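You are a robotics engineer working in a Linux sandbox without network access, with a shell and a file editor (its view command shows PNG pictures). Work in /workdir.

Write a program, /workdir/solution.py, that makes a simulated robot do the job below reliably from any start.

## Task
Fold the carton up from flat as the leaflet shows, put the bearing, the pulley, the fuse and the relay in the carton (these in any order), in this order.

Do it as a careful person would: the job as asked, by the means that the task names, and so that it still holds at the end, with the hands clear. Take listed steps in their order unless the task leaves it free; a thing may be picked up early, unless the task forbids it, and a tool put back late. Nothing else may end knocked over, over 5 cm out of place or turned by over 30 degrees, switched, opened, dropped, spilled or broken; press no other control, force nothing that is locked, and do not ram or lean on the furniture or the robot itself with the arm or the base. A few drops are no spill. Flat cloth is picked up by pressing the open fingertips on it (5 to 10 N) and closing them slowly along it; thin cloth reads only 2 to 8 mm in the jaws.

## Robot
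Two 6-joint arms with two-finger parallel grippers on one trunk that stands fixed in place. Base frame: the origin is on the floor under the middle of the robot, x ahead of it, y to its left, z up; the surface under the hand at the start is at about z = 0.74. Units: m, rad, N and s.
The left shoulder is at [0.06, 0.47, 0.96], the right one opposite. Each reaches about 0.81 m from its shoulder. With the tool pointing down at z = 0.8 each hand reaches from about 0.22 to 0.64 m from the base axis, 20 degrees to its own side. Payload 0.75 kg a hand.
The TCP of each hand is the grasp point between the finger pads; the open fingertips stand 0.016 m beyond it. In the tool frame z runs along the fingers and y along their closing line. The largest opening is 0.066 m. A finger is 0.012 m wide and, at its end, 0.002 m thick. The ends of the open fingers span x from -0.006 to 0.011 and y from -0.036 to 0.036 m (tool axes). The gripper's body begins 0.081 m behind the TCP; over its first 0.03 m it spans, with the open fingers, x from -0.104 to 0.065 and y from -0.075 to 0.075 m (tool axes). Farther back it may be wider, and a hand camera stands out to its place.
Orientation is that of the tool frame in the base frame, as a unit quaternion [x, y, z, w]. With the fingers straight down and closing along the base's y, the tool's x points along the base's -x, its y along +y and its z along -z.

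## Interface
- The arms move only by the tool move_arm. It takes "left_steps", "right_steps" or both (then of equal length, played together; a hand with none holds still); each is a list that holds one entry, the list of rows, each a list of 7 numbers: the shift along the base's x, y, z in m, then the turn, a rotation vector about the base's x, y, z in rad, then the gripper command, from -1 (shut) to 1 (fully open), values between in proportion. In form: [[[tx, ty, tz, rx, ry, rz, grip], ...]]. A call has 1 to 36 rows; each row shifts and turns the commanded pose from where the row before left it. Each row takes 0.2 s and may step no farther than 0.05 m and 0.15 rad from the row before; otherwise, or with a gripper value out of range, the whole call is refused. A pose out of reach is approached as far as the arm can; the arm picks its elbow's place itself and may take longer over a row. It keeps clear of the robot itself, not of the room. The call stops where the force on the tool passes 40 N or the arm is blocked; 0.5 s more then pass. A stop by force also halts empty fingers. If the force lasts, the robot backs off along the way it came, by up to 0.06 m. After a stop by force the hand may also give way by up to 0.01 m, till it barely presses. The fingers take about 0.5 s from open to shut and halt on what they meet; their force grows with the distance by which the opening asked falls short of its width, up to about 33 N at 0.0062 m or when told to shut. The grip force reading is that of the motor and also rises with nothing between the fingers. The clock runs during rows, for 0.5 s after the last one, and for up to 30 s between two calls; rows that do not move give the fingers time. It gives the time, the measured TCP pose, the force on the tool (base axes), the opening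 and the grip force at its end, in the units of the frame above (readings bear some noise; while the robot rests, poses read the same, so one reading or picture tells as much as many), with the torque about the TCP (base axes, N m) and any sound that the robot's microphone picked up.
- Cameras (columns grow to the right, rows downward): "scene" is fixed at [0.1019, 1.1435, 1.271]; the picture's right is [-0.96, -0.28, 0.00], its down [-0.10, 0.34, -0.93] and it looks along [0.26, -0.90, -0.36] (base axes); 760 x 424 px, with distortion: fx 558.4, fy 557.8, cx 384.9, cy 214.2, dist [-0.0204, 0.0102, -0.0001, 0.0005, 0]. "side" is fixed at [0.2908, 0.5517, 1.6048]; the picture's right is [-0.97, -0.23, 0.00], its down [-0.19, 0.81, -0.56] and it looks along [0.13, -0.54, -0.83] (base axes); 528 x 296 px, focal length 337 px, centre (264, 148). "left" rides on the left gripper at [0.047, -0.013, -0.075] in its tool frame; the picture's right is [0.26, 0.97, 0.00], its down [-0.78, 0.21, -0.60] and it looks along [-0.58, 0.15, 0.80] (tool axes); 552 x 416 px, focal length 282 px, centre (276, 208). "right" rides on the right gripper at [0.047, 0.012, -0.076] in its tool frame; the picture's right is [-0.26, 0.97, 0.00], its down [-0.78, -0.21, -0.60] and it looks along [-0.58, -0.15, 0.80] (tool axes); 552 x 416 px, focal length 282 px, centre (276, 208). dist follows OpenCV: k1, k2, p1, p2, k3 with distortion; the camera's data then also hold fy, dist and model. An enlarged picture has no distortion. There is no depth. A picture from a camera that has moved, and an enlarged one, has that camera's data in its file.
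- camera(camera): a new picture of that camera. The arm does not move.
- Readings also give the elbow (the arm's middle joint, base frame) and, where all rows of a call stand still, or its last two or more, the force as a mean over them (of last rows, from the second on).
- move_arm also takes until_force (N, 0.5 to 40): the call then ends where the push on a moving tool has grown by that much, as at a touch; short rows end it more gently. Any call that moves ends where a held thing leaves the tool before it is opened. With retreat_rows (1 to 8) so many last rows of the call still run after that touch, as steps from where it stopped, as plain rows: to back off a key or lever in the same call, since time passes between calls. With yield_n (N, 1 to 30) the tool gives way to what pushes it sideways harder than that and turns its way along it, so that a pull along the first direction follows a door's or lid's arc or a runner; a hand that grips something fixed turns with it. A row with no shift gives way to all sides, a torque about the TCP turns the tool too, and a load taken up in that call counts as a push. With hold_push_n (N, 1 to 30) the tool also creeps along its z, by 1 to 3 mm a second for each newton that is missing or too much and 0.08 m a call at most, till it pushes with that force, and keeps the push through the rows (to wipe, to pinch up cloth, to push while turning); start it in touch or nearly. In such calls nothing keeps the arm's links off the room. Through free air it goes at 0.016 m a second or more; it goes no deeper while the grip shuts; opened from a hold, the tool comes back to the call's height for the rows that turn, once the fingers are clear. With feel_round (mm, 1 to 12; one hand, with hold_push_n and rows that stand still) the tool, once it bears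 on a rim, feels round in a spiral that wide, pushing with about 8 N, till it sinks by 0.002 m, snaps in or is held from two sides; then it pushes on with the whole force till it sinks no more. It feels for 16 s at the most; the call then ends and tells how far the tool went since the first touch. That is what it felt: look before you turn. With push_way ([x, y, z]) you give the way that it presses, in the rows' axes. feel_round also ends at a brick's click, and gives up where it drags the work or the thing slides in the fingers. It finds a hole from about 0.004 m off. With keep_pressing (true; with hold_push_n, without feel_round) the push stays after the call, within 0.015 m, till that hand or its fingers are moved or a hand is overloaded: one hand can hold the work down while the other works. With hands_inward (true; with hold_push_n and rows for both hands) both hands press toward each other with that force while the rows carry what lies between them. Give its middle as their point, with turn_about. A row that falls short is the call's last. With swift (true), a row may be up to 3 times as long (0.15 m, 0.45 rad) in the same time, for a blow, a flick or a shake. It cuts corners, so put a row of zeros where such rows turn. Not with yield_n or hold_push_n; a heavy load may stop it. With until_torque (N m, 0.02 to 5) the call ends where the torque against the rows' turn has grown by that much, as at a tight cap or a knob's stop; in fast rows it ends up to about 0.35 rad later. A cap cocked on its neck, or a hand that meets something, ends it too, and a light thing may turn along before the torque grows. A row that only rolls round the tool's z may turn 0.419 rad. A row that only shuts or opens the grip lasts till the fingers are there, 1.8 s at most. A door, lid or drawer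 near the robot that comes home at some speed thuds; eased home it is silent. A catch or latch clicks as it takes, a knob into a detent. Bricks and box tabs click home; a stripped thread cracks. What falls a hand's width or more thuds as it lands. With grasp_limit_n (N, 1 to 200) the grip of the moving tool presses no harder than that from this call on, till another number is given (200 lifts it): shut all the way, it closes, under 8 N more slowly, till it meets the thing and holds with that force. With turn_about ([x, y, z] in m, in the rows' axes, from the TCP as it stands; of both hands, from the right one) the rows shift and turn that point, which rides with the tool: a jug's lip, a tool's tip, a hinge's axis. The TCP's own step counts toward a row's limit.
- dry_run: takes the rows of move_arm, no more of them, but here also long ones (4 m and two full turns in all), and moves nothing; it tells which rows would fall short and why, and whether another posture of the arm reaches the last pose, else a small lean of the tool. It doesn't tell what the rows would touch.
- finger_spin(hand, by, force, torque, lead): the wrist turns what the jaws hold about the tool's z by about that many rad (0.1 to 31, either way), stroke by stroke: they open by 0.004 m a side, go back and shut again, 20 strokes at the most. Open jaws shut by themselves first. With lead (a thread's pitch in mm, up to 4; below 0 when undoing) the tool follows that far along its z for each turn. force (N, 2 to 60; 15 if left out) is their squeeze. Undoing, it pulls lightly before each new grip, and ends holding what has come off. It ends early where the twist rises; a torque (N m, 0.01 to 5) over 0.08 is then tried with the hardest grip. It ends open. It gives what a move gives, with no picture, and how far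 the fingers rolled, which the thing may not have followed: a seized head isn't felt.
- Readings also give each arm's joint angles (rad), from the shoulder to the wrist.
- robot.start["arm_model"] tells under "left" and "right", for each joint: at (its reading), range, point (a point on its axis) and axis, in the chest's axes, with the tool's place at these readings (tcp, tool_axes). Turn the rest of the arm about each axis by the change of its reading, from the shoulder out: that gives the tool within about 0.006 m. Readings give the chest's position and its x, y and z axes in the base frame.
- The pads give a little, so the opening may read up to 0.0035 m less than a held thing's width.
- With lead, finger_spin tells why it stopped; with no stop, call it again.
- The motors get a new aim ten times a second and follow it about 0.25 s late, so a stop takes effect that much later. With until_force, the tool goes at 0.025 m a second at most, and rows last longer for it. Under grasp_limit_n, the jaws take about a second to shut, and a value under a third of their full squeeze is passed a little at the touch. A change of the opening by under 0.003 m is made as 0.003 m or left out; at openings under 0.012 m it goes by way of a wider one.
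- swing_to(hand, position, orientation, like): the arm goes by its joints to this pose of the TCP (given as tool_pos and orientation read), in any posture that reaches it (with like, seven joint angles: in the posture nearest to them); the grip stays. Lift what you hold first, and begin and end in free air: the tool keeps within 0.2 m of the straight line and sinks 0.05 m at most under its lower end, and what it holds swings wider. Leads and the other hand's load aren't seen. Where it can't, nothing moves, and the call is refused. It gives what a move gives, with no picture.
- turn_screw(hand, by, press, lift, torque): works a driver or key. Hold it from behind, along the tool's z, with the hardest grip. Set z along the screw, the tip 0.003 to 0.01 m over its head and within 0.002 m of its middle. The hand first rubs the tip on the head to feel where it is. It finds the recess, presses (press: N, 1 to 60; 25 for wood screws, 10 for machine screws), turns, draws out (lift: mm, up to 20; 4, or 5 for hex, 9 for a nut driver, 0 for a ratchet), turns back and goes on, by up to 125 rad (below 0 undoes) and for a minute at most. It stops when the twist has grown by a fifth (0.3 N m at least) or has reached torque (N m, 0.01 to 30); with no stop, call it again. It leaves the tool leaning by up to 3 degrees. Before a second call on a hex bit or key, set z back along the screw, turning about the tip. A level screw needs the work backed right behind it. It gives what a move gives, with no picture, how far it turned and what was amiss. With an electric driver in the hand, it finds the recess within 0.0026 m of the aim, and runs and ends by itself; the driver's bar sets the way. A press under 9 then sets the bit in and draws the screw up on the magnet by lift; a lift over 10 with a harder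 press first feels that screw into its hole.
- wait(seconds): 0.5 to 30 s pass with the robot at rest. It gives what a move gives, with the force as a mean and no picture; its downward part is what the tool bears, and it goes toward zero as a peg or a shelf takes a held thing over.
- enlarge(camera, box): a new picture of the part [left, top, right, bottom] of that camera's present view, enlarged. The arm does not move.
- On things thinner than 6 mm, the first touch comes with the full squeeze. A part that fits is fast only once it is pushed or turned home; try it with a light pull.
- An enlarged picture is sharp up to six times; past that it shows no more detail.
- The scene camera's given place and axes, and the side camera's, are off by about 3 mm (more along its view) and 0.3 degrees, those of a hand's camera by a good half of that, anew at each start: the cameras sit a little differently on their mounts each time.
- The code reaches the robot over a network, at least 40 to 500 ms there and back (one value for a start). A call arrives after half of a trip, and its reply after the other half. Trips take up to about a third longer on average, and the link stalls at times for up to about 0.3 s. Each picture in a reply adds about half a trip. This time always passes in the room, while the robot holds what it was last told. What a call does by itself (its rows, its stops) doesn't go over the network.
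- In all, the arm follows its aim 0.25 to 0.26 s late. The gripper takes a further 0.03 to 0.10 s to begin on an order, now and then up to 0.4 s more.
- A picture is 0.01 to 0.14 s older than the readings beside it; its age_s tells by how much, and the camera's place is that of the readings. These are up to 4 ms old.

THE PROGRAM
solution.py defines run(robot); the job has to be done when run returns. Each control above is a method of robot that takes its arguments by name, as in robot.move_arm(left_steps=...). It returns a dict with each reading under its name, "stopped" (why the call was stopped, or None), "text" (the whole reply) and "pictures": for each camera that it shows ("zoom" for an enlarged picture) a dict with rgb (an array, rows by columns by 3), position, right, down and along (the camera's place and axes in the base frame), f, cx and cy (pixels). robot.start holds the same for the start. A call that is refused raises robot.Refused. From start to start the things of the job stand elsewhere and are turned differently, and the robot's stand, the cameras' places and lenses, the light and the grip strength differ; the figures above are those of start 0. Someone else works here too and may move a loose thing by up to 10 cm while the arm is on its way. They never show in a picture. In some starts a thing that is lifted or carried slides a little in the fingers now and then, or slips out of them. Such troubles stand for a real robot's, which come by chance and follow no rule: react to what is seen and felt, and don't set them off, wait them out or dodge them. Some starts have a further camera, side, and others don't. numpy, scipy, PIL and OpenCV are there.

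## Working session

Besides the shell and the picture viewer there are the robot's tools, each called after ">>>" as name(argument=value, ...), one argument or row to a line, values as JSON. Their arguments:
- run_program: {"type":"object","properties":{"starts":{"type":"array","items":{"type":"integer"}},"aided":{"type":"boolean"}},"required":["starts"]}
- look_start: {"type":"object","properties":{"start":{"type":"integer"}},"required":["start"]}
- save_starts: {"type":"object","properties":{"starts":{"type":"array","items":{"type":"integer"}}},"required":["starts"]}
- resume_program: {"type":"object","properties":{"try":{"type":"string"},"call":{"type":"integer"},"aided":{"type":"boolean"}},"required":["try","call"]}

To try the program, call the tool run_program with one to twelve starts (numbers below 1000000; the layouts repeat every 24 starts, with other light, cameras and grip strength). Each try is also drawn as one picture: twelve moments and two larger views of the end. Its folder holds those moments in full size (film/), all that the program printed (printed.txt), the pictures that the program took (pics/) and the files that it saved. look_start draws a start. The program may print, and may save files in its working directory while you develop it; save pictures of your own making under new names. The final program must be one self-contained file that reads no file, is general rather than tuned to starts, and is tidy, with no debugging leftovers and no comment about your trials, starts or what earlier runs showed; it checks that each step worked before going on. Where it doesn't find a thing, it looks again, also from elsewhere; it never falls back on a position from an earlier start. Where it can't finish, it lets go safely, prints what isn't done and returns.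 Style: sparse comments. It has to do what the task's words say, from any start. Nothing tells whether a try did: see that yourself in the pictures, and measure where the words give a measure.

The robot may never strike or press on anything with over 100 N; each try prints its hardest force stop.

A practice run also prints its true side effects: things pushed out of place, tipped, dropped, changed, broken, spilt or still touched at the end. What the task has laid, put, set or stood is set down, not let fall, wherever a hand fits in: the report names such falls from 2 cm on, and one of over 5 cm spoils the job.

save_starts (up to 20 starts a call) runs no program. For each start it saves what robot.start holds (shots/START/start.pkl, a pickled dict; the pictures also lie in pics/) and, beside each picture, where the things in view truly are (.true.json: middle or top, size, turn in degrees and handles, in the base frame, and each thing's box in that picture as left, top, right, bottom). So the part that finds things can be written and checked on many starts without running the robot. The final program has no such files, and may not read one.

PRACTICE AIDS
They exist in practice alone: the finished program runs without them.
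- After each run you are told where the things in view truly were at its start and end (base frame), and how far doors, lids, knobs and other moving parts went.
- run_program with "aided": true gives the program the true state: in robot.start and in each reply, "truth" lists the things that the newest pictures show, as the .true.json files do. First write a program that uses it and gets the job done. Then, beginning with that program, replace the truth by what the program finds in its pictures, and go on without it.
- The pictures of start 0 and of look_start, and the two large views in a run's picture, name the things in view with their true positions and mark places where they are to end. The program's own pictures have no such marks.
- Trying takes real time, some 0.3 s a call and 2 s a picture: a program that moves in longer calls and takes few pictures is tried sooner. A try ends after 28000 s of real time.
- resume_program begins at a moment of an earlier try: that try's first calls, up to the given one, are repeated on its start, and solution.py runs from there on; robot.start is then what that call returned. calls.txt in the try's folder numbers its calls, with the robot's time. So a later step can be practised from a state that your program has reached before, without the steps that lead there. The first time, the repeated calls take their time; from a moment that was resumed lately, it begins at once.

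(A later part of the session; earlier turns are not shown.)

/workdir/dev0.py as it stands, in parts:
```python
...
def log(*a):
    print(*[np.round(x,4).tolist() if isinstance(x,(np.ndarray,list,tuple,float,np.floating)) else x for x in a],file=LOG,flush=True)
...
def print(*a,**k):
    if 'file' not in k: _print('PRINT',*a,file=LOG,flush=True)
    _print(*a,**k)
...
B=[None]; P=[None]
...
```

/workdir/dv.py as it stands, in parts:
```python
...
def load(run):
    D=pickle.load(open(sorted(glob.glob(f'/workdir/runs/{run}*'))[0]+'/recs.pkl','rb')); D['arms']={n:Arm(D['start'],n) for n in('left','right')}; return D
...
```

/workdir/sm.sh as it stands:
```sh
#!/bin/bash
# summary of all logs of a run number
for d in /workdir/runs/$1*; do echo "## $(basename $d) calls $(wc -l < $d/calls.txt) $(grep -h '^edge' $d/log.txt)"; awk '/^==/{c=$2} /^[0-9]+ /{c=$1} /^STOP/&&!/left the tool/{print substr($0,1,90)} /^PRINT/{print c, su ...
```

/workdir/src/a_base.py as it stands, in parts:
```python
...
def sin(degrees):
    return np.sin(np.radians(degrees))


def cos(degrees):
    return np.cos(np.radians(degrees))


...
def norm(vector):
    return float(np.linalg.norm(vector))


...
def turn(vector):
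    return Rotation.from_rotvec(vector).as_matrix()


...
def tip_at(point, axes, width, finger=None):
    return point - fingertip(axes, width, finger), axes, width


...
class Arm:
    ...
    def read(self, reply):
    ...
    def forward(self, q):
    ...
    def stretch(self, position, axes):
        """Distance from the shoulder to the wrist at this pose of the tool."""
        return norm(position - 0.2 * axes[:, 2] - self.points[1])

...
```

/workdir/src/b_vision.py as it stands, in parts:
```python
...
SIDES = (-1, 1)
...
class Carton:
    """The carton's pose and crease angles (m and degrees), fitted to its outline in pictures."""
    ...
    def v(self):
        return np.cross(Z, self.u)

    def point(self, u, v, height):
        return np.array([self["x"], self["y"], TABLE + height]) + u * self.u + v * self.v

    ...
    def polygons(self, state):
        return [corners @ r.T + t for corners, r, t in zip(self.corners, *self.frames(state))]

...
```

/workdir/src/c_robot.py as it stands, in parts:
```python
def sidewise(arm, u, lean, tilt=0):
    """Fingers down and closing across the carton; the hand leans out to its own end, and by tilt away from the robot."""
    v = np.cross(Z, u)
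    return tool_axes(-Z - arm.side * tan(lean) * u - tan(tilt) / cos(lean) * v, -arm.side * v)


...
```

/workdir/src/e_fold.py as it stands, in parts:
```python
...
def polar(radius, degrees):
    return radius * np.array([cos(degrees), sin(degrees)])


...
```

```bash
cd /workdir && ./sm.sh 054; ./sm.sh 055; cat tr.py; cat h1.py; cat dv.py; cat ed.py; cat mkr.py; cat y.py
```

```text
## 054_start19 calls 432 edge 0.208
STOP 139 stopped in row 2 (left hand): the force on the tool passed its limit at 40 N (the
125 raise the front wall: stopped in row 2 (left hand): the force on the tool passed its limit at 40 N 
STOP 264 stopped in row 4 (right hand): the force on the tool passed its limit at 40 N (th
257 roll the left end over: stopped in row 4 (right hand): the force on the tool passed its limit at 40 N 
430 The carton is folded and holds all four parts.
## 055_start0 calls 440 edge 0.204
27 move the bearing aside: the jaws missed the bearing.
STOP 149 stopped in row 2 (left hand): the force on the tool passed its limit at 40 N (the
136 raise the front wall: stopped in row 2 (left hand): the force on the tool passed its limit at 40 N 
438 The carton is folded and holds all four parts.
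## 055_start15 calls 438 edge 0.336
STOP 223 stopped in row 6 (right hand): the force on the tool passed its limit at 40 N (th
221 fold the right ears in: stopped in row 6 (right hand): the force on the tool passed its limit at 40 N 
436 The carton is folded and holds all four parts.
## 055_start21 calls 413 edge 0.208
97 raise the front wall: the carton is not where it was looked for.
411 The carton is folded and holds all four parts.
## 055_start3 calls 432 edge 0.24
94 raise the front wall: the carton is not where it was looked for.
345 put the pulley in the carton: the jaws missed the pulley.
378 put the relay in the carton: stopped in row 7 (right hand): the held thing left the tool.
430 The carton is folded and holds all four parts.
## 055_start5 calls 534 edge 0.288
202 fold the left ears in: an ear still stands out.
219 fold the left ears in: an ear still stands out.
281 roll the left end over: the end slips off the finger.
STOP 317 stopped in row 2 (right hand): the force on the tool passed its limit at 40 N (th
314 roll the left end over: stopped in row 2 (right hand): the force on the tool passed its limit at 40 N 
501 put the fuse in the carton: stopped in row 4 (right hand): the held thing left the tool.
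532 The carton is folded and holds all four parts.
## 055_start8 calls 437 edge 0.288
STOP 254 stopped in row 4 (right hand): the force on the tool passed its limit at 40 N (th
247 roll the left end over: stopped in row 4 (right hand): the force on the tool passed its limit at 40 N 
435 The carton is folded and holds all four parts.
from dv import *
run,h,a,b=sys.argv[1:5]
D=pickle.load(open(glob.glob(f'runs/{run}*')[0]+'/recs.pkl','rb')); A=Arm(D['start'],h); A.offset=[r['off'] for r in D['recs'] if r['h']==h][-1]
for t in D['trace']:
    if t[0]==h and int(a)<=t[9]<=int(b):
        p,R,J,_=A.forward(t[4]+A.offset); g=A.forward(t[3]+A.offset)[0]; c=t[2][0]+p-A.forward(t[4])[0]
        print(t[9],'%.1f'%t[1],'tcp',((p-TABLE*Z)*1e3).round(1),'aim-',((g-p)*1e3).round(1),'cmd-',((c-p)*1e3).round(1),'F',t[8][:3].round(0),'hd',t[5].astype(int),'bias',(t[6]*1e3).round().astype(int),'w%.1f'%(t[10]*1e3))
# offline replay of looks: python3 h1.py RUN... ; prints errors against truth
from dv import *
def short(k): return {'wall':lambda:'xbf'[k[1]]+'w','ear':lambda:'xrl'[k[1]]+'xbf'[k[2]]+'e'}.get(k[0],lambda:'xrl'[k[1]]+{'outer':'ow','top':'wt','inner':'iw'}[k[0]])()
def tangles(T):
    flip=abs(T['carton']['yaw']-90)<60; tr=str.maketrans('lrfb','rlbf') if flip else {}
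    return {''.join(w[0] for w in n.split()[1:]).translate(tr):t['now'] for n,t in T.items() if 'now' in t}
SH=[0]
_r=Carton.refine
def rf(s,*a):
    r=_r(s,*a); SH[0]=r[2]; return r
Carton.refine=rf
def edge_of(D): return [s['edge'] for s in D['states'].values()][-1]
def replay(D,i,doubts=None,narms=None,verbose=False):
    r=D['recs'][i]; narms=narms or r['narms']; doubts=r['doubts'] if doubts is None else doubts
    views=[viewof(D,x['n'])[0].within(edge_of(D)) for x in D['recs'][i-narms+1:i+1]]
    C=Carton(); C.state=dict(r['state']); ok=C.fit(views,doubts,narms==1); T=r['truth']; A=tangles(T)
    e=(np.array([C['x'],C['y']])-T['carton']['centre'][:2])*1e3
    bad=[f"{short(k)}={C[k]:.0f}/{A[short(k)]:.0f}" for d in doubts for k in d[0] if verbose or (abs(C[k]-A[short(k)])>6 and k[0] not in('top','inner'))]
    return ok,SH[0],e,(C['yaw']-T['carton']['yaw'])%180,bad,C,views
if __name__=='__main__':
  for run in sys.argv[1:]:
    D=load(run); out=[]; R=[(r['n'],r['narms'],*replay(D,i)[:5]) for i,r in enumerate(D['recs']) if 'doubts' in r]
    med=np.median([x[4] for x in R],0)
    for n,na,ok,q,e,y,bad in R:
        if not ok or q<0.85 or norm(e-med)>2 or bad: out.append(f"{n}/{na}{'' if ok else ' FAIL'} q{q:.2f} e{norm(e-med):.0f} "+' '.join(bad))
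    print(run,len(R),med.round(1),' | '.join(out))
import pickle,json,glob,time,sys
exec(''.join(open(f).read() for f in sorted(glob.glob('/workdir/src/[a-z]_*.py'))))
def draw(C,view,state,matches=None):
    im=view.picture['rgb'][...,::-1].copy()
    for p in C.polygons(state): cv2.polylines(im,[np.clip(view.project(p)*8,-3e4,3e4).round().astype(np.int32)],True,(0,0,255),1,cv2.LINE_AA,3)
    if matches is not None:
        for p in matches[2]: cv2.circle(im,tuple(int(round(x)) for x in p),1,(0,255,0),-1)
    return im
def mont(ims,cols=4,w=400,out='v/a.png'):
    ims=[cv2.resize(i,(w,int(i.shape[0]*w/i.shape[1])),interpolation=cv2.INTER_AREA) for i in ims]; H=max(i.shape[0] for i in ims)
    ims=[np.pad(i,((0,H-i.shape[0]),(0,0),(0,0))) for i in ims]; ims+=[ims[0]*0]*(-len(ims)%cols)
    cv2.imwrite('/workdir/'+out,np.vstack([np.hstack(ims[i:i+cols]) for i in range(0,len(ims),cols)]))
np.set_printoptions(suppress=True,linewidth=170,precision=2)
def load(run):
    D=pickle.load(open(sorted(glob.glob(f'/workdir/runs/{run}*'))[0]+'/recs.pkl','rb')); D['arms']={n:Arm(D['start'],n) for n in('left','right')}; return D
def viewof(D,n):
    r=min(D['recs'],key=lambda r:abs(r['n']-n)); a=D['arms'][r['h']]; a.q,a.reading,a.offset,a.mount,a.opening=r['q'],r['reading'],r['off'],r['mount'],r['opening']; return View(r['pic'],a),r
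def kinds(v): return np.dstack([(v.kind<0)*200,(v.kind==0)*90,(v.kind>0)*200]).astype(np.uint8)
def sub(f,old,new,n=1):
    p='/workdir/'+f; s=open(p).read(); assert s.count(old)>=1,('missing',old[:60]); assert n==0 or s.count(old)==n,(s.count(old),old[:60]); open(p,'w').write(s.replace(old,new))
def between(f,a,b,new):
    p='/workdir/'+f; s=open(p).read(); i=s.index(a); j=s.index(b,i) if b else len(s); open(p,'w').write(s[:i]+new+s[j:])
# usage: mkr.py RUN stepcall body.py  -> builds solution.py that restores the bench; prints the call to resume at
import sys,glob,pickle,numpy as np,subprocess,re
run,call,body=sys.argv[1],int(sys.argv[2]),sys.argv[3]
d=glob.glob(f'runs/{run}*')[0]; D=pickle.load(open(d+'/recs.pkl','rb')); S=D['states'][call]
import zlib
if S.get('table'): S['table']=zlib.compress(S['table'])
def plain(x):
    if isinstance(x,dict): return {k:plain(v) for k,v in x.items()}
    if isinstance(x,(list,tuple)): return [plain(v) for v in x]
    if isinstance(x,np.ndarray): return x.tolist()
    if isinstance(x,np.generic): return x.item()
    return x
open('x_r.py','w').write(f'''
SAVED={plain(S)!r}
def restore(robot):
    b=Bench(robot); b.carton.state=dict(SAVED['state']); b.table_edge=SAVED['edge']
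    for a,s in zip(b.rig.arms,SAVED['arms']):
        a.offset,a.mount,a.bias=(np.array(s[k]) for k in ('offset','mount','bias'))
        if 'command' in s: a.command=tuple(map(np.array,s['command'])); a.aim=np.array(s['aim']); a.heading=np.array(s['heading']); a.width=s['width']
    k=Packer(b)
    for p,(place,yaw,*_) in zip(k.parts,SAVED['parts']): p.place,p.yaw=(None if place is None else np.array(place)),yaw
    if SAVED.get('table'):
        import zlib; k.table=np.unpackbits(np.frombuffer(zlib.decompress(SAVED['table']),np.uint8))[:k.table.size].reshape(k.table.shape)>0
    return b,k
'''+open(body).read())
subprocess.run(['./mk.sh','x_r.py'])
L=open(d+'/calls.txt').read().split('\n'); print(d); print('\n'.join(l[:90] for l in L if re.match(r'\s*(\d+)',l) and abs(int(re.match(r'\s*(\d+)',l).group(1))-call)<4))
def run(robot):
    VERBOSE[0]=2; b,k=restore(robot); f=Folder(b)
    try:
        for st in f.steps()[4:]: b.insist(*st,tries=2)
    finally: save(robot)
```

```bash
cd /workdir && sed 's/, / /g' runs/054_start19/log.txt | awk '/^== 1[01][0-9]|^== 9/{p=1} p' | sed -n '1,75p' | cut -c1-170; python3 tr.py 054_start19 left 122 140
```

```text
122 191.0 tcp [464.3  49.7  22.6] aim- [ 1.3  0.8 -0.3] cmd- [ 2.5 -1.9  3.9] F [-6.  6. 11.] hd [ 1  1 -1  1 -1 -1] bias [-1 -8 -3  4 10  0] w0.0
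123 191.8 tcp [464.9  49.3  22.3] aim- [ 0.8  1.2 -0. ] cmd- [-1.7  1.8 -4.9] F [ 1. -1. 16.] hd [ 1  1 -1  1 -1 -1] bias [-1 -8 -3  4 10  0] w0.0
124 193.2 tcp [464.9  49.3  22.3] aim- [ 0.8  1.2 -0. ] cmd- [-1.7  1.8 -4.9] F [ 1.  0. 15.] hd [ 1  1 -1  1 -1 -1] bias [-1 -8 -3  4 10  0] w0.0
126 196.8 tcp [464.9  49.5  22.2] aim- [0.8 1.  0.1] cmd- [-1.7  1.6 -4.8] F [ 1.  0. 15.] hd [ 1  1 -1  1 -1 -1] bias [-1 -8 -3  4 10  0] w0.0
127 197.6 tcp [464.8  49.5  22.2] aim- [0.8 1.  0.1] cmd- [-1.7  1.6 -4.8] F [ 1.  0. 14.] hd [ 1  1 -1  1 -1 -1] bias [-1 -8 -3  4 10  0] w0.0
128 199.5 tcp [465.2  49.6  22.3] aim- [ 0.5  0.9 -0. ] cmd- [-13.8  -5.2  -7.8] F [ 1.  2. 12.] hd [ 1  1 -1  1 -1 -1] bias [-1 -8 -3  4 10  0] w0.0
129 200.7 tcp [465.2  49.6  22.4] aim- [ 0.4  0.9 -0.1] cmd- [-13.9  -5.2  -7.9] F [ 1.  2. 13.] hd [ 1  1 -1  1 -1 -1] bias [-1 -8 -3  4 10  0] w0.0
130 201.9 tcp [465.3  49.6  22.3] aim- [ 0.4  0.9 -0. ] cmd- [-13.9  -5.2  -7.8] F [ 2.  1. 12.] hd [ 1  1 -1  1 -1 -1] bias [-1 -8 -3  4 10  0] w0.0
131 203.8 tcp [465.3  49.6  22.3] aim- [ 0.4  0.9 -0. ] cmd- [-13.9  -5.2  -7.8] F [ 2.  1. 12.] hd [ 1  1 -1  1 -1 -1] bias [-1 -8 -3  4 10  0] w0.0
132 205.0 tcp [465.3  49.5  22.3] aim- [ 0.4  1.  -0. ] cmd- [-15.4  -5.9  -8.2] F [ 3.  1. 13.] hd [ 1  1 -1  1 -1 -1] bias [-1 -8 -3  4 10  0] w0.0
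133 206.1 tcp [465.4  49.5  22.6] aim- [ 0.3  1.  -0.3] cmd- [-14.5  -5.3  -8.2] F [-1.  5. 17.] hd [ 1  1 -1  1 -1 -1] bias [-1 -8 -3  4 10  0] w0.0
134 207.5 tcp [465.7  49.4  22.3] aim- [-0.1  1.1 -0. ] cmd- [-12.9  -4.2  -7.5] F [ 4.  0. 16.] hd [ 1  1 -1  1 -1 -1] bias [-1 -8 -3  4 10  0] w0.0
135 208.5 tcp [465.8  49.5  22.3] aim- [-0.2  1.  -0. ] cmd- [-11.   -3.1  -7. ] F [ 5. -2. 14.] hd [ 1  1 -1  1 -1 -1] bias [-1 -8 -3  4 10  0] w0.0
136 209.5 tcp [465.9  49.6  22.2] aim- [-0.3  0.9  0.1] cmd- [-9.1 -2.1 -6.4] F [ 4. -2. 16.] hd [ 1  1 -1  1 -1 -1] bias [-1 -8 -3  4 10  0] w0.0
137 210.5 tcp [465.9  49.6  22.2] aim- [-0.3  0.9  0.1] cmd- [-7.4 -1.1 -6. ] F [-3.  3. 14.] hd [ 1  1 -1  1 -1 -1] bias [-1 -8 -3  4 10  0] w0.0
138 211.4 tcp [466.5  50.5  22.2] aim- [-0.8  0.   0.1] cmd- [-6.6 -1.3 -5.6] F [-0.  2. 12.] hd [ 1  1 -1  1 -1 -1] bias [-1 -8 -3  4 10  0] w0.0
139 212.4 tcp [467.   50.6  23.1] aim- [-1.3 -0.1 -0.8] cmd- [-3.8  0.5 -5.7] F [-1.  1.  1.] hd [ 1  1 -1  1 -1 -1] bias [-1 -8 -3  4 10  0] w0.0
140 213.8 tcp [467.2  50.6  22.4] aim- [-0.3 -0.   0.7] cmd- [-2.8  0.5 -4.1] F [-6.  4. 14.] hd [ 1  1 -1  1 -1 -1] bias [-1 -8 -3  4 10  0] w0.0
```

```bash
cd /workdir && sed 's/, / /g' runs/054_start19/log.txt | grep -n -B22 -A6 '^STOP 139' | cut -c1-230; python3 tr.py 054_start19 right 134 140; grep -n '^ *1\(3[6-9]\|40\)' runs/054_start19/calls.txt | cut -c1-300
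```

```text
42-106 look r [427 -2] 0.7 z0.2 q0.82 n181 rfe=16 | c=[434 -3] 1 rfe=16
43-    [166 -105 7] at [166 -103 9] w66 [-5 -6 4] 13 rfe=20
44-112 pull_wall right -1  | fw=16 rfe=24
45-115 look lr [434 -4] 2.1 z0.7 q0.96 n399 fw=16 rfe=24 | c=[439 -6] 2 fw=16 rfe=24
46-    [171 -91 1] at [171 -89 4] w0 [2 0 10]  fw=12 rfe=0
47-    [163 -83 31] at [165 -83 32] w0 [-1 -1 -4]  rfe=9
48-118 flatten_ear right -1  | 
49-120 look r [433 -5] 1.9 z0.1 q0.99 n189 fw=13 rfe=10 | c=[439 -7] 2 fw=12 rfe=9
50-  press l z6.8 F[1 -1 16] r0.51
51-125 look r [435 -6] 1.8 z0.1 q1.00 n174 | c=[440 -8] 2 
52-    [-40 -131 8] at [-40 -133 5] w66 [-6 -8 4] 14 
53-    [-40 -125 23] at [-43 -123 26] w60 [-4 2 -9] 11 fw=36
54-    [-40 -116 34] at [-42 -117 33] w55 [-5 0 -10] 12 fw=44
55-    [-40 -105 42] at [-42 -104 43] w49 [-5 1 -9] 12 fw=61
56-    [-40 -86 48] at [-42 -86 50] w45 [-11 -6 2] 12 fw=80
57-    [-40 -71 50] at [-41 -70 50] w45 [-12 -6 3] 13 fw=99
58-    [-40 -59 47] at [-41 -61 49] w45 [-13 -6 5] 17 fw=110
59-    [-40 -49 41] at [-40 -48 40] w44 [-11 -6 6] 16 fw=129 rfe=0
60-    [-40 -41 35] at [-38 -44 31] w45 [-12 -9 16] 14 fw=140 lfe=-9 rfe=-9
61-    [-40 -36 29] at [-38 -41 26] w45 [-14 -14 24] 16 fw=148 lfe=-28 rfe=-28
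62-    [-40 -33 23] at [-38 -37 19] w44 [-10 -9 22] 15 fw=160 lfe=-72 rfe=-72
63-    [-40 -31 18] at [-39 -35 18] w45 [-17 -18 28] 12 fw=161 lfe=-78 rfe=-78
64:STOP 139 stopped in row 2 (left hand): the force on the tool passed its limit at 40 N (the readings are from after the stop); the commanded pose is now the measured one
65-PRINT Trying to raise the front wall: stopped in row 2 (left hand): the force on the tool passed its limit at 40 N (the readings are from after the stop).
66-146 look lr [435 -4] 1.9 z1.3 q0.98 n466 fw=88 rfe=-37 lfe=-38 | c=[441 -6] 2 fw=88 lfe=-38 rfe=-38
67-== 146 raise the back wall
68-146 look lr [435 -4] 1.9 z1.2 q0.98 n465 bw=1 rbe=-0 lbe=0 | c=[441 -6] 2 fw=88 lfe=-38 rfe=-38
69-146 look lr [435 -4] 1.9 z1.2 q0.97 n465 | c=[441 -6] 2 
70-  press l z5.6 F[0 2 19] r0.41 r z4.1 F[-6 -6 20] r0.41
134 207.5 tcp [405.6  25.6  57.5] aim- [-0.6 -0.2  1.5] cmd- [ 23.  -11.4   8.2] F [-11.  -6.   6.] hd [-1  1 -1  1  1 -1] bias [-4 -1 -5  9  7 -4] w44.5
135 208.5 tcp [409.4  23.8  48.5] aim- [3.1 1.8 4.2] cmd- [ 17.6 -13.1  -4. ] F [-12.  -9.  16.] hd [-1  1 -1  1  1 -1] bias [-4 -1 -5  9  7 -4] w44.7
136 209.5 tcp [413.1  23.9  43.9] aim- [4.6 1.9 2.4] cmd- [ 12.7 -15.  -16.4] F [-14. -14.  24.] hd [-1  1 -1  1  1 -1] bias [-4 -1 -5  9  7 -4] w44.9
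137 210.5 tcp [416.9  24.1  36.1] aim- [4.2 1.8 4.4] cmd- [ 11.2 -12.6 -14. ] F [-10.  -9.  22.] hd [-1  1 -1  1  1 -1] bias [-4 -1 -5  9  7 -4] w44.5
138 211.4 tcp [418.8  25.2  35.7] aim- [4.  0.8 0. ] cmd- [ 11.9 -11.  -16.3] F [-17. -18.  28.] hd [-1  1 -1  1 -1 -1] bias [-4 -1 -5  9  7 -4] w45.1
139 212.4 tcp [418.3  26.1  38.4] aim- [-64.5  -2.2  27.3] cmd- [-60.    4.4  51.4] F [-5. -6.  4.] hd [ 1 -1  1  1 -1  1] bias [-4 -1 -5  9  7 -4] w44.1
140 213.8 tcp [408.   16.1  61.5] aim- [ 6.8 -5.8  2.2] cmd- [12.5 -1.9 27.7] F [ 6. 11. -4.] hd [-1 -1  1  1  1 -1] bias [-4 -1 -5  9  7 -4] w56.3
136:136 209.5 s move_arm
137:137 210.5 s move_arm
138:138 211.4 s move_arm
139:139 212.4 s move_arm
140:140 213.8 s move_arm
```

```bash
cd /workdir && sed 's/, / /g' runs/055_start0/log.txt | grep -n -B16 -A3 '^STOP 149' | cut -c1-230; python3 tr.py 055_start0 right 145 150;python3 tr.py 055_start0 left 145 150
```

```text
49-    [163 -83 31] at [164 -84 31] w0 [0 0 -5]  rfe=9
50-129 flatten_ear right -1  | 
51-131 look r [423 3] 3.2 z0.1 q1.00 n161 fw=14 rfe=9 | c=[427 2] 4 fw=12 rfe=9
52-  press l z7.3 F[-10 10 16] r0.51
53-136 look r [425 1] 3.1 z0.0 q0.96 n150 | c=[429 1] 4 
54-    [-40 -131 9] at [-40 -135 8] w66 [-6 -7 4] 19 
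55-    [-40 -125 23] at [-42 -126 25] w61 [-7 0 -8] 16 fw=31
56-    [-40 -116 34] at [-42 -120 34] w56 [-7 1 -9] 15 fw=42
57-    [-40 -105 42] at [-42 -106 45] w49 [-5 0 -8] 15 fw=59
58-    [-40 -86 48] at [-42 -85 51] w45 [-11 -8 4] 15 fw=82
59-    [-40 -71 50] at [-41 -70 51] w45 [-12 -6 3] 14 fw=97
60-    [-40 -59 47] at [-41 -59 49] w45 [-12 -6 6] 17 fw=111
61-    [-40 -49 41] at [-40 -49 41] w45 [-10 -5 5] 14 fw=126 rfe=0
62-    [-40 -41 35] at [-36 -49 27] w45 [-13 -10 15] 14 fw=139 lfe=-7 rfe=-6
63-    [-40 -36 29] at [-36 -45 23] w46 [-17 -18 26] 15 fw=147 lfe=-27 rfe=-28
64-    [-40 -33 23] at [-37 -40 15] w46 [-16 -17 25] 15 fw=161 lfe=-75 rfe=-75
65:STOP 149 stopped in row 2 (left hand): the force on the tool passed its limit at 40 N (the readings are from after the stop); the commanded pose is now the measured one
66-PRINT Trying to raise the front wall: stopped in row 2 (left hand): the force on the tool passed its limit at 40 N (the readings are from after the stop).
67-156 look lr [432 3] 2.8 z1.1 q0.96 n424 fw=87 rfe=-36 lfe=-37 | c=[437 3] 3 fw=88 lfe=-37 rfe=-37
68-== 156 raise the back wall
145 263.3 tcp [393.8  31.5  57.6] aim- [0.5 0.3 0.8] cmd- [ 21.7 -11.8   5.7] F [-10.  -5.   5.] hd [-1  1 -1  1  1 -1] bias [-4 -6  5  8  5 -7] w45.0
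146 264.6 tcp [395.4  28.5  44.2] aim- [6.4 3.8 8. ] cmd- [ 19.3 -12.1  -2.2] F [-13. -10.  15.] hd [-1  1 -1  1  1 -1] bias [-4 -6  5  8  5 -7] w45.4
147 265.8 tcp [399.2  29.   39.8] aim- [7.8 3.5 5.9] cmd- [ 16.  -13.6 -13.1] F [-17. -18.  26.] hd [-1  1 -1  1  1 -1] bias [-4 -6  5  8  5 -7] w46.0
148 267.1 tcp [403.8  29.4  32.4] aim- [6.7 3.3 7.6] cmd- [ 15.5 -10.8  -9.3] F [-16. -17.  25.] hd [-1  1 -1  1  1 -1] bias [-4 -6  5  8  5 -7] w46.0
149 268.5 tcp [407.4  33.3  34.7] aim- [ 4.7 -0.5  0.5] cmd- [ 15.7 -11.4 -12.6] F [5. 5. 2.] hd [-1  1 -1  1 -1 -1] bias [-4 -6  5  8  5 -7] w44.6
150 270.1 tcp [394.   19.4  57.5] aim- [10.5 -2.   2.5] cmd- [15.   0.5 27.9] F [ 7. 10. -6.] hd [-1 -1  1  1  1 -1] bias [-4 -6  5  8  5 -7] w56.8
145 263.3 tcp [456.7  57.2  22.9] aim- [-1.6  2.1 -0.1] cmd- [-11.6  -2.8  -6.5] F [ 3.  2. 14.] hd [ 1  1 -1  1 -1 -1] bias [-4 -4 -6  2 11  0] w0.0
146 264.6 tcp [456.8  57.3  22.8] aim- [-1.7  2.   0. ] cmd- [-9.7 -1.8 -6. ] F [ 3. -0. 14.] hd [ 1  1 -1  1 -1 -1] bias [-4 -4 -6  2 11  0] w0.0
147 265.8 tcp [456.9  57.6  22.6] aim- [-1.8  1.7  0.2] cmd- [-7.9 -1.  -5.3] F [-3.  5. 14.] hd [ 1  1 -1  1 -1 -1] bias [-4 -4 -6  2 11  0] w0.0
148 267.1 tcp [457.2  57.9  22.5] aim- [-2.1  1.4  0.3] cmd- [-6.5 -0.3 -4.9] F [ 0.  4. 15.] hd [ 1  1 -1  1 -1 -1] bias [-4 -4 -6  2 11  0] w0.0
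149 268.5 tcp [459.9  58.8  23.5] aim- [-4.8  0.5 -0.7] cmd- [-7.9 -0.5 -5.5] F [ 7. -4. -0.] hd [ 1  1 -1  1 -1 -1] bias [-4 -4 -6  2 11  0] w0.0
150 270.1 tcp [459.7  59.   23.1] aim- [ 0.2 -0.2  0.4] cmd- [-2.8 -1.2 -4.4] F [-6.  5. 13.] hd [ 1  1 -1  1 -1 -1] bias [-4 -4 -6  2 11  0] w0.0
```

```bash
cd /workdir && cat > solution.py <<'EOF'
import cv2, numpy as np
def run(robot):
    ims=[]
    for cam in 'scene','side':
        try:
            p=robot.camera(camera=cam)['pictures'][cam]
            d=np.array([0.44,0.04,0.86])-p['position']; c=np.array([d@p['right'],d@p['down']])/(d@p['along'])*p['f']+[p['cx'],p['cy']]
            h=0.16*p['f']/(d@p['along'])
            z=robot.enlarge(camera=cam,box=[int(c[0]-h),int(c[1]-h*.85),int(c[0]+h),int(c[1]+h*.85)])['pictures']['zoom']
            ims.append(cv2.resize(z['rgb'][...,::-1],(560,476)))
        except Exception as e: print(e)
    for cam in 'left','right':
        ims.append(cv2.resize(robot.camera(camera=cam)['pictures'][cam]['rgb'][...,::-1],(560,476)))
    ims+=[ims[0]*0]*(len(ims)%2)
    cv2.imwrite('m.png',np.vstack([np.hstack(ims[i:i+2]) for i in range(0,len(ims),2)]))
EOF
ls runs | tail -8
```

```text
053_start5
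054_start19
055_start0
055_start15
055_start21
055_start3
055_start5
055_start8
```

>>> resume_program(
  try="054_start19",
  call=138,
)

```text
start 19: the program ran to its end; ended at 212 s after 6 calls; force stops 0; side effects: carton45 is still touched; carton45 front is still touched; picture: runs/056_start19/film.png
truly, at the start (base frame, m): carton middle [0.363, -0.002, 0.741], turned -58.0 degrees; bearing middle [0.414, 0.478, 0.75], turned -147.0 degrees; carton inside top [0.366, 0.0, 0.743], turned -58.0 degrees; pulley middle [0.295, 0.298, 0.755], turned -58.0 degrees; fuse middle [0.586, -0.299, 0.754], turned -26.0 degrees; relay middle [0.422, -0.449, 0.756], turned -137.0 degrees; carton left outer wall middle [0.285, 0.123, 0.741], turned to 0.0 degrees (shut 90.0, open 0.0); carton right front ear middle [0.354, -0.184, 0.741], turned to 0.0 degrees (shut 90.0, open 0.0); carton left back ear middle [0.372, 0.18, 0.741], turned to 0.0 degrees (shut 90.0, open 0.0); carton left wall top middle [0.268, 0.15, 0.741], turned to 0.0 degrees (shut 90.0, open 0.0); carton right outer wall middle [0.441, -0.127, 0.741], turned to 0.0 degrees (shut 90.0, open 0.0); carton right wall top middle [0.458, -0.155, 0.741], turned to 0.0 degrees (shut 90.0, open 0.0); carton left inner wall middle [0.251, 0.178, 0.741], turned to 0.0 degrees (shut 90.0, open 0.0); carton right inner wall middle [0.475, -0.182, 0.741], turned to 0.0 degrees (shut 90.0, open 0.0); carton back wall middle [0.452, 0.054, 0.741], turned to 0.0 degrees (shut 90.0, open 0.0); carton left front ear middle [0.195, 0.07, 0.741], turned to 0.0 degrees (shut 90.0, open 0.0)
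truly, at the end (base frame, m): carton middle [0.443, -0.007, 0.741], turned -88.0 degrees; bearing middle [0.414, 0.478, 0.75], turned -147.0 degrees; carton inside top [0.447, -0.007, 0.743], turned -88.0 degrees; pulley middle [0.31, 0.547, 0.755], turned -53.0 degrees; fuse middle [0.58, -0.431, 0.754], turned -25.0 degrees; relay middle [0.422, -0.449, 0.756], turned -137.0 degrees; carton front wall middle [0.394, -0.009, 0.751], turned to 161.4 degrees (shut 90.0, open 0.0); carton back wall middle [0.548, -0.004, 0.742], turned to 0.6 degrees (shut 90.0, open 0.0); carton left outer wall middle [0.438, 0.14, 0.742], turned to 0.6 degrees (shut 90.0, open 0.0); carton left front ear middle [0.378, 0.112, 0.783], turned to -78.9 degrees (shut 90.0, open 0.0); carton left back ear middle [0.543, 0.145, 0.742], turned to 0.8 degrees (shut 90.0, open 0.0); carton left wall top middle [0.437, 0.172, 0.742], turned to 0.0 degrees (shut 90.0, open 0.0); carton right front ear middle [0.386, -0.131, 0.783], turned to -78.9 degrees (shut 90.0, open 0.0); carton left inner wall middle [0.436, 0.204, 0.743], turned to -0.0 degrees (shut 90.0, open 0.0); carton right outer wall middle [0.447, -0.155, 0.742], turned to 0.0 degrees (shut 90.0, open 0.0); carton right wall top middle [0.448, -0.187, 0.742], turned to 0.1 degrees (shut 90.0, open 0.0)
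truly, parts that move: carton left outer wall turns from 90 (shut) to 0 (open) degrees: 0 at the start, -0.1 to 0.7 on the way, 0.6 at the end; carton right front ear turns from 90 (shut) to 0 (open) degrees: 0 at the start, -78.9 to 47 on the way, -78.9 at the end; carton left back ear turns from 90 (shut) to 0 (open) degrees: 0 at the start, 0 to 0.8 on the way, 0.8 at the end; carton left wall top turns from 90 (shut) to 0 (open) degrees: 0 at the start, 0 to 0.7 on the way, 0 at the end; carton right outer wall turns from 90 (shut) to 0 (open) degrees: 0 at the start, -2 to 0.1 on the way, 0 at the end; carton right wall top turns from 90 (shut) to 0 (open) degrees: 0 at the start, 0 to 1 on the way, 0.1 at the end; carton left inner wall turns from 90 (shut) to 0 (open) degrees: 0 at the start, 0 to 0 on the way, -0 at the end; carton right inner wall turns from 90 (shut) to 0 (open) degrees: 0 at the start, 0 to 0 on the way, -0 at the end
```

View /workdir/runs/056_start19/m.png

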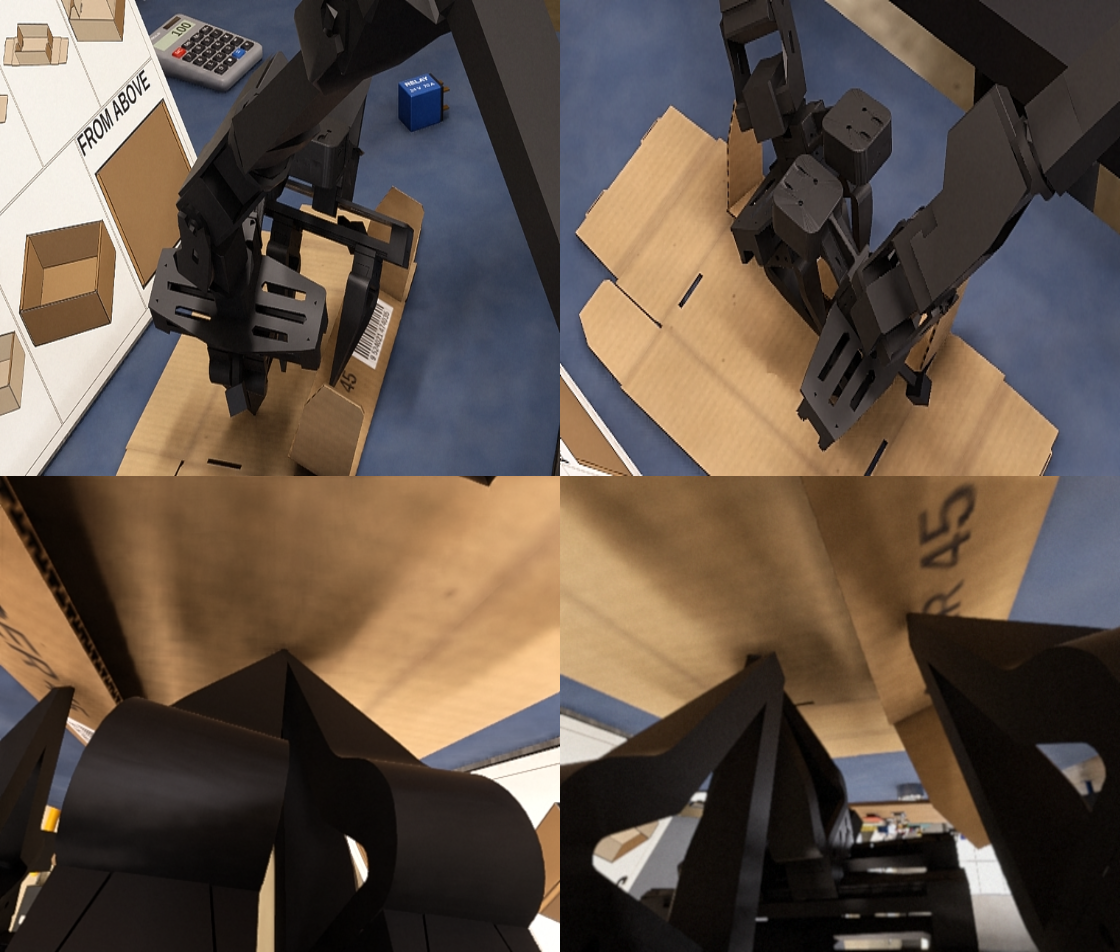

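```bash
cd /workdir
cat > cl.py <<'EOF'
from dv import *
from scipy.optimize import nnls
def box(x,y,z): return np.array(list(itertools.product(x,y,z)))/1000
def hand(w):
    h=w*500; P={}
    for s in SIDES: P['fing%d'%s]=np.r_[box((-1,9),(s*h,s*(h+2)),[16]),box((-30,28),(s*(h+3),s*(h+33)),[-56,-74])]
    P['rail']=box((-30,30),(-75,75),(-74,-100))
    P['body']=box((-32,32),(-32,32),(-100,-200))
    P['lump']=box((-21,21),(-22,22),(-28,0))@turn(np.radians(25)*Y).T+[-0.0825,0,-0.101]
    P['mount']=box((-75,-30),(-16,16),(-115,-135))
    P['cam']=box((38,62),(-24,24),(-69,-92))
    return P
def dist(A,B):
    Dm=(A[:,None]-B[None]).reshape(-1,3); w,_=nnls(np.vstack([Dm.T*100,np.ones(len(Dm))*100]),np.r_[0,0,0,100]); return norm(w@Dm/w.sum())
def clear(a,b):
    H=[{k:p+v@R.T for k,v in hand(w).items()} for p,R,w in (a,b)]
    c=sorted((norm(A.mean(0)-B.mean(0)),i,j) for i,A in H[0].items() for j,B in H[1].items())[:14]
    return min((dist(H[0][i],H[1][j])*1e3,i,j) for _,i,j in c)
if __name__=='__main__':
  for run in sys.argv[2:]:
    D=load(run); A=D['arms']
    for h in A: A[h].offset=[r['off'] for r in D['recs'] if r['h']==h][-1]
    L=open(glob.glob(f'runs/{run}*')[0]+'/log.txt').read().split('\n'); stops=[int(l.split()[1]) for l in L if l.startswith('STOP') and '40 N' in l]
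    steps=[(int(l.split()[1]),' '.join(l.split()[2:])) for l in L if l.startswith('==')]
    T=D['trace']; out=[]
    for l,r in zip(T[::2],T[1::2]):
        P=[(*A[t[0]].forward(t[4]+A[t[0]].offset)[:2],t[10]) for t in (l,r)]
        if norm(P[0][0]-P[1][0])>0.3: continue
        d=clear(*P)
        if d[0]<float(sys.argv[1]) or l[9] in stops: out.append((l[9],d))
    print('##',run); last=None
    for n,d in out:
        st=[s for c,s in steps if c<n][-1]
        if st!=last: print('\n ',st,end=': '); last=st
        print(f"{n}{'!' if n in stops else ''}:{d[0]:.0f}{d[1][:2]}/{d[2][:2]}",end=' ')
    print()
EOF
python3 cl.py 14 054_start19 055_start0 055_start8 055_start5 055_start15 055_start21 055_start3
```

```text
## 054_start19

  raise the front wall: 131:5lu/ra 132:0lu/ra 133:0lu/fi 134:0lu/ra 135:4lu/ra 136:6lu/bo 137:8lu/lu 138:8lu/bo 139!:7lu/bo 140:5lu/ra 
  raise the back wall: 193:10ra/lu 194:2ra/lu 195:1ra/lu 196:4ra/lu 197:7ra/lu 198:8ra/lu 199:11ra/lu 
  roll the left end over: 264!:33ra/lu 
## 055_start0

  raise the front wall: 142:12lu/ra 143:0lu/ra 144:0lu/ra 145:1lu/ra 146:8lu/ra 147:10lu/ra 149!:13lu/ra 150:11lu/ra 
  raise the back wall: 204:9ra/lu 205:1ra/lu 206:0ra/lu 207:2ra/lu 208:5ra/lu 209:7ra/lu 210:10ra/lu 
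## 055_start8

  raise the front wall: 125:10lu/ra 126:0lu/ra 127:0lu/ra 128:0lu/ra 129:6lu/ra 130:8lu/ra 131:9lu/ra 132:11lu/ra 
  raise the back wall: 185:5ra/lu 186:2ra/lu 187:5ra/lu 188:8ra/lu 189:10ra/lu 190:13ra/lu 
  roll the left end over: 254!:34ra/lu 
## 055_start5

  raise the front wall: 121:2lu/ra 122:0lu/ra 123:0lu/ra 124:0lu/ra 125:6lu/ra 126:7lu/ra 127:9lu/bo 128:10lu/bo 
  raise the back wall: 179:9ra/lu 180:0ra/lu 181:1ra/lu 182:4ra/lu 183:7ra/lu 184:9ra/lu 185:12ra/lu 
  roll the left end over: 317!:150ra/lu 
## 055_start15

  raise the front wall: 119:0lu/ra 120:0lu/ra 121:0lu/fi 122:0lu/ra 123:2lu/ra 124:3lu/bo 125:1lu/lu 126:1lu/lu 127:14lu/ra 
  raise the back wall: 186:9ra/lu 187:1ra/lu 188:2ra/lu 189:6ra/lu 190:9ra/lu 191:9ra/lu 192:13ra/lu 
  fold the right ears in: 223!:97lu/lu 
## 055_start21

  raise the front wall: 145:0lu/ra 146:0lu/fi 147:0lu/ra 148:0lu/ra 149:4lu/ra 150:1lu/lu 151:0lu/lu 152:0lu/lu 153:14lu/ra 
  raise the back wall: 203:6ra/lu 204:0ra/lu 205:0ra/lu 206:3ra/lu 207:6ra/lu 208:8ra/lu 209:11ra/lu 
## 055_start3

  raise the front wall: 137:11lu/ra 138:0lu/ra 139:0lu/ra 140:0lu/ra 141:8lu/ra 142:10lu/ra 144:13lu/ra 
  raise the back wall: 196:7ra/lu 197:0ra/lu 198:3ra/lu 199:5ra/lu 200:8ra/lu 201:11ra/lu 
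```

```bash
cd /workdir && cat > cl2.py <<'EOF'
from cl import *
D=load('054_start19'); A=D['arms']; L,R=A['left'],A['right']
def parts_of(p,Rm,w): return {k:p+v@Rm.T for k,v in hand(w).items()}
def evaluate(sv,cx,uw,lw,tw,uh,vh,lh,th,yaw,verbose=False):
    C=Carton(); C.state.update(x=cx,y=0,yaw=0)
    if sv>0: C.state.update({('wall',-1):87,('ear',1,-1):-36,('ear',-1,-1):-36})
    W,H=(R,L) if sv<0 else (L,R)
    def pt(a,u,v,h): return C.point(a.side*u/1e3,v/1e3,h/1e3)
    ax=turn(np.radians(yaw)*Z)@sidewise(H,C.u,lh,th); hp=tip_at(pt(H,uh,vh,3),ax,0); HP=parts_of(*hp)
    best=(999,); bc=(999,); st=0; wc=(999,)
    for angle,ear in (14,0),(45,0),(80,0),(100,0),(115,0),(130,0),(142,-8),(152,-30),(166,-76):
        if angle<=80: v,h,w=77+57*cos(angle),max(57*sin(angle)-8,6),np.interp(angle,[14,70],[66,45])
        else: o,up=polar(47,angle)+polar(2,angle-90); v,h,w=77+o,up+4.5,45
        axw=sidewise(W,C.u,lw,sv*np.interp(angle,[80,130],tw)); wp=tip_at(pt(W,uw,sv*v,h),axw,w/1e3,sv*C.v)
        st=max(st,W.stretch(*wp[:2])); d=clear(hp,wp); best=min(best,(d[0],angle,*d[1:]))
        S={**C.state,('wall',sv):min(angle,161),('ear',1,sv):ear,('ear',-1,sv):ear}
        for name,poly in zip(C.PANELS,C.polygons(S)):
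            if name[0] in('wall','ear') and angle>=130:
                for k,B in HP.items(): bc=min(bc,(dist(B,poly)*1e3-1.5,angle,k,str(name)))
                if name!=('wall',sv):
                    for k,B in parts_of(*wp).items(): wc=min(wc,(dist(B,poly)*1e3-1.5,angle,k,str(name)))
    f=lambda t:'%.0f '%t[0]+' '.join(map(str,t[1:]))
    print((sv,cx,uw,lw,tw,uh,vh,lh,th,yaw),'hands',f(best),'| holder-card',f(bc),'| worker-card',f(wc),'| reach w%.3f h%.3f'%(st,H.stretch(*hp[:2])))
if __name__=='__main__':
  evaluate(-1,.457,-40,32,(8,8),50,35,28,-8,0)
  evaluate(-1,.425,-40,32,(8,8),50,35,28,-4,0)
  for a in [(-40,32,(8,14),70,45,36,-4,0),(-40,35,(8,14),65,45,36,0,0),(-40,35,(8,14),65,50,34,-4,0),(-40,35,(8,14),60,45,34,-4,15),(-40,35,(8,8),60,45,34,-4,25),(-40,38,(8,14),60,45,38,-4,0),(-40,38,(8,8),60,50,38,-4,10)]: evaluate(-1,.457,*a)
  evaluate(1,.39,80,32,(8,8),-70,-35,28,-4,0)
  for a in [(80,32,(8,8),-45,-35,28,0,0),(80,35,(8,14),-50,-35,28,0,0),(80,35,(8,14),-55,-42,28,0,0),(80,35,(8,8),-55,-35,28,0,15),(80,38,(8,14),-55,-35,28,0,15),(70,38,(8,14),-45,-35,28,0,0),(70,38,(8,16),-45,-40,28,0,10)]: evaluate(1,.39,*a)
EOF
python3 cl2.py
```

```text
(-1, 0.457, -40, 32, (8, 8), 50, 35, 28, -8, 0) hands 0 115 lump rail | holder-card 9 166 rail ('ear', -1, -1) | worker-card 60 166 cam ('ear', 1, -1) | reach w0.535 h0.516
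(-1, 0.425, -40, 32, (8, 8), 50, 35, 28, -4, 0) hands 0 130 lump rail | holder-card 10 166 rail ('ear', -1, -1) | worker-card 60 166 cam ('ear', 1, -1) | reach w0.514 h0.502
(-1, 0.457, -40, 32, (8, 14), 70, 45, 36, -4, 0) hands 28 166 lump lump | holder-card 6 166 rail ('ear', -1, -1) | worker-card 59 166 cam ('ear', 1, -1) | reach w0.521 h0.510
(-1, 0.457, -40, 35, (8, 14), 65, 45, 36, 0, 0) hands 36 130 lump fing-1 | holder-card 13 166 rail ('ear', -1, -1) | worker-card 55 166 cam ('ear', 1, -1) | reach w0.514 h0.525
(-1, 0.457, -40, 35, (8, 14), 65, 50, 34, -4, 0) hands 29 130 lump fing-1 | holder-card 10 166 rail ('ear', -1, -1) | worker-card 55 166 cam ('ear', 1, -1) | reach w0.514 h0.520
(-1, 0.457, -40, 35, (8, 14), 60, 45, 34, -4, 15) hands 22 130 lump rail | holder-card 10 166 rail ('ear', -1, -1) | worker-card 55 166 cam ('ear', 1, -1) | reach w0.514 h0.499
(-1, 0.457, -40, 35, (8, 8), 60, 45, 34, -4, 25) hands 11 166 lump lump | holder-card 11 152 cam ('ear', -1, -1) | worker-card 55 166 cam ('ear', 1, -1) | reach w0.528 h0.490
(-1, 0.457, -40, 38, (8, 14), 60, 45, 38, -4, 0) hands 29 166 lump lump | holder-card 4 166 rail ('ear', -1, -1) | worker-card 50 166 cam ('ear', 1, -1) | reach w0.507 h0.512
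(-1, 0.457, -40, 38, (8, 8), 60, 50, 38, -4, 10) hands 22 166 lump lump | holder-card -1 166 rail ('ear', -1, -1) | worker-card 51 166 cam ('ear', 1, -1) | reach w0.522 h0.500
(1, 0.39, 80, 32, (8, 8), -70, -35, 28, -4, 0) hands 0 130 lump rail | holder-card 5 130 fing1 ('wall', -1) | worker-card -1 166 fing1 ('ear', -1, 1) | reach w0.537 h0.523
(1, 0.39, 80, 32, (8, 8), -45, -35, 28, 0, 0) hands 15 115 lump fing-1 | holder-card 10 130 rail ('wall', -1) | worker-card -1 166 fing1 ('ear', -1, 1) | reach w0.537 h0.511
(1, 0.39, 80, 35, (8, 14), -50, -35, 28, 0, 0) hands 18 115 lump fing-1 | holder-card 10 130 rail ('wall', -1) | worker-card -1 166 fing1 ('ear', -1, 1) | reach w0.533 h0.515
(1, 0.39, 80, 35, (8, 14), -55, -42, 28, 0, 0) hands 18 130 lump fing-1 | holder-card 3 130 fing1 ('wall', -1) | worker-card -1 166 fing1 ('ear', -1, 1) | reach w0.533 h0.515
(1, 0.39, 80, 35, (8, 8), -55, -35, 28, 0, 15) hands 11 130 lump rail | holder-card 10 130 rail ('wall', -1) | worker-card -1 166 fing1 ('ear', -1, 1) | reach w0.533 h0.537
(1, 0.39, 80, 38, (8, 14), -55, -35, 28, 0, 15) hands 21 142 lump rail | holder-card 10 130 rail ('wall', -1) | worker-card -1 166 fing1 ('ear', -1, 1) | reach w0.528 h0.537
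(1, 0.39, 70, 38, (8, 14), -45, -35, 28, 0, 0) hands 19 115 lump fing-1 | holder-card 10 130 rail ('wall', -1) | worker-card -1 166 rail ('ear', -1, 1) | reach w0.533 h0.511
(1, 0.39, 70, 38, (8, 16), -45, -40, 28, 0, 10) hands 24 142 lump rail | holder-card 10 130 rail ('wall', -1) | worker-card -1 166 rail ('ear', -1, 1) | reach w0.533 h0.519
```

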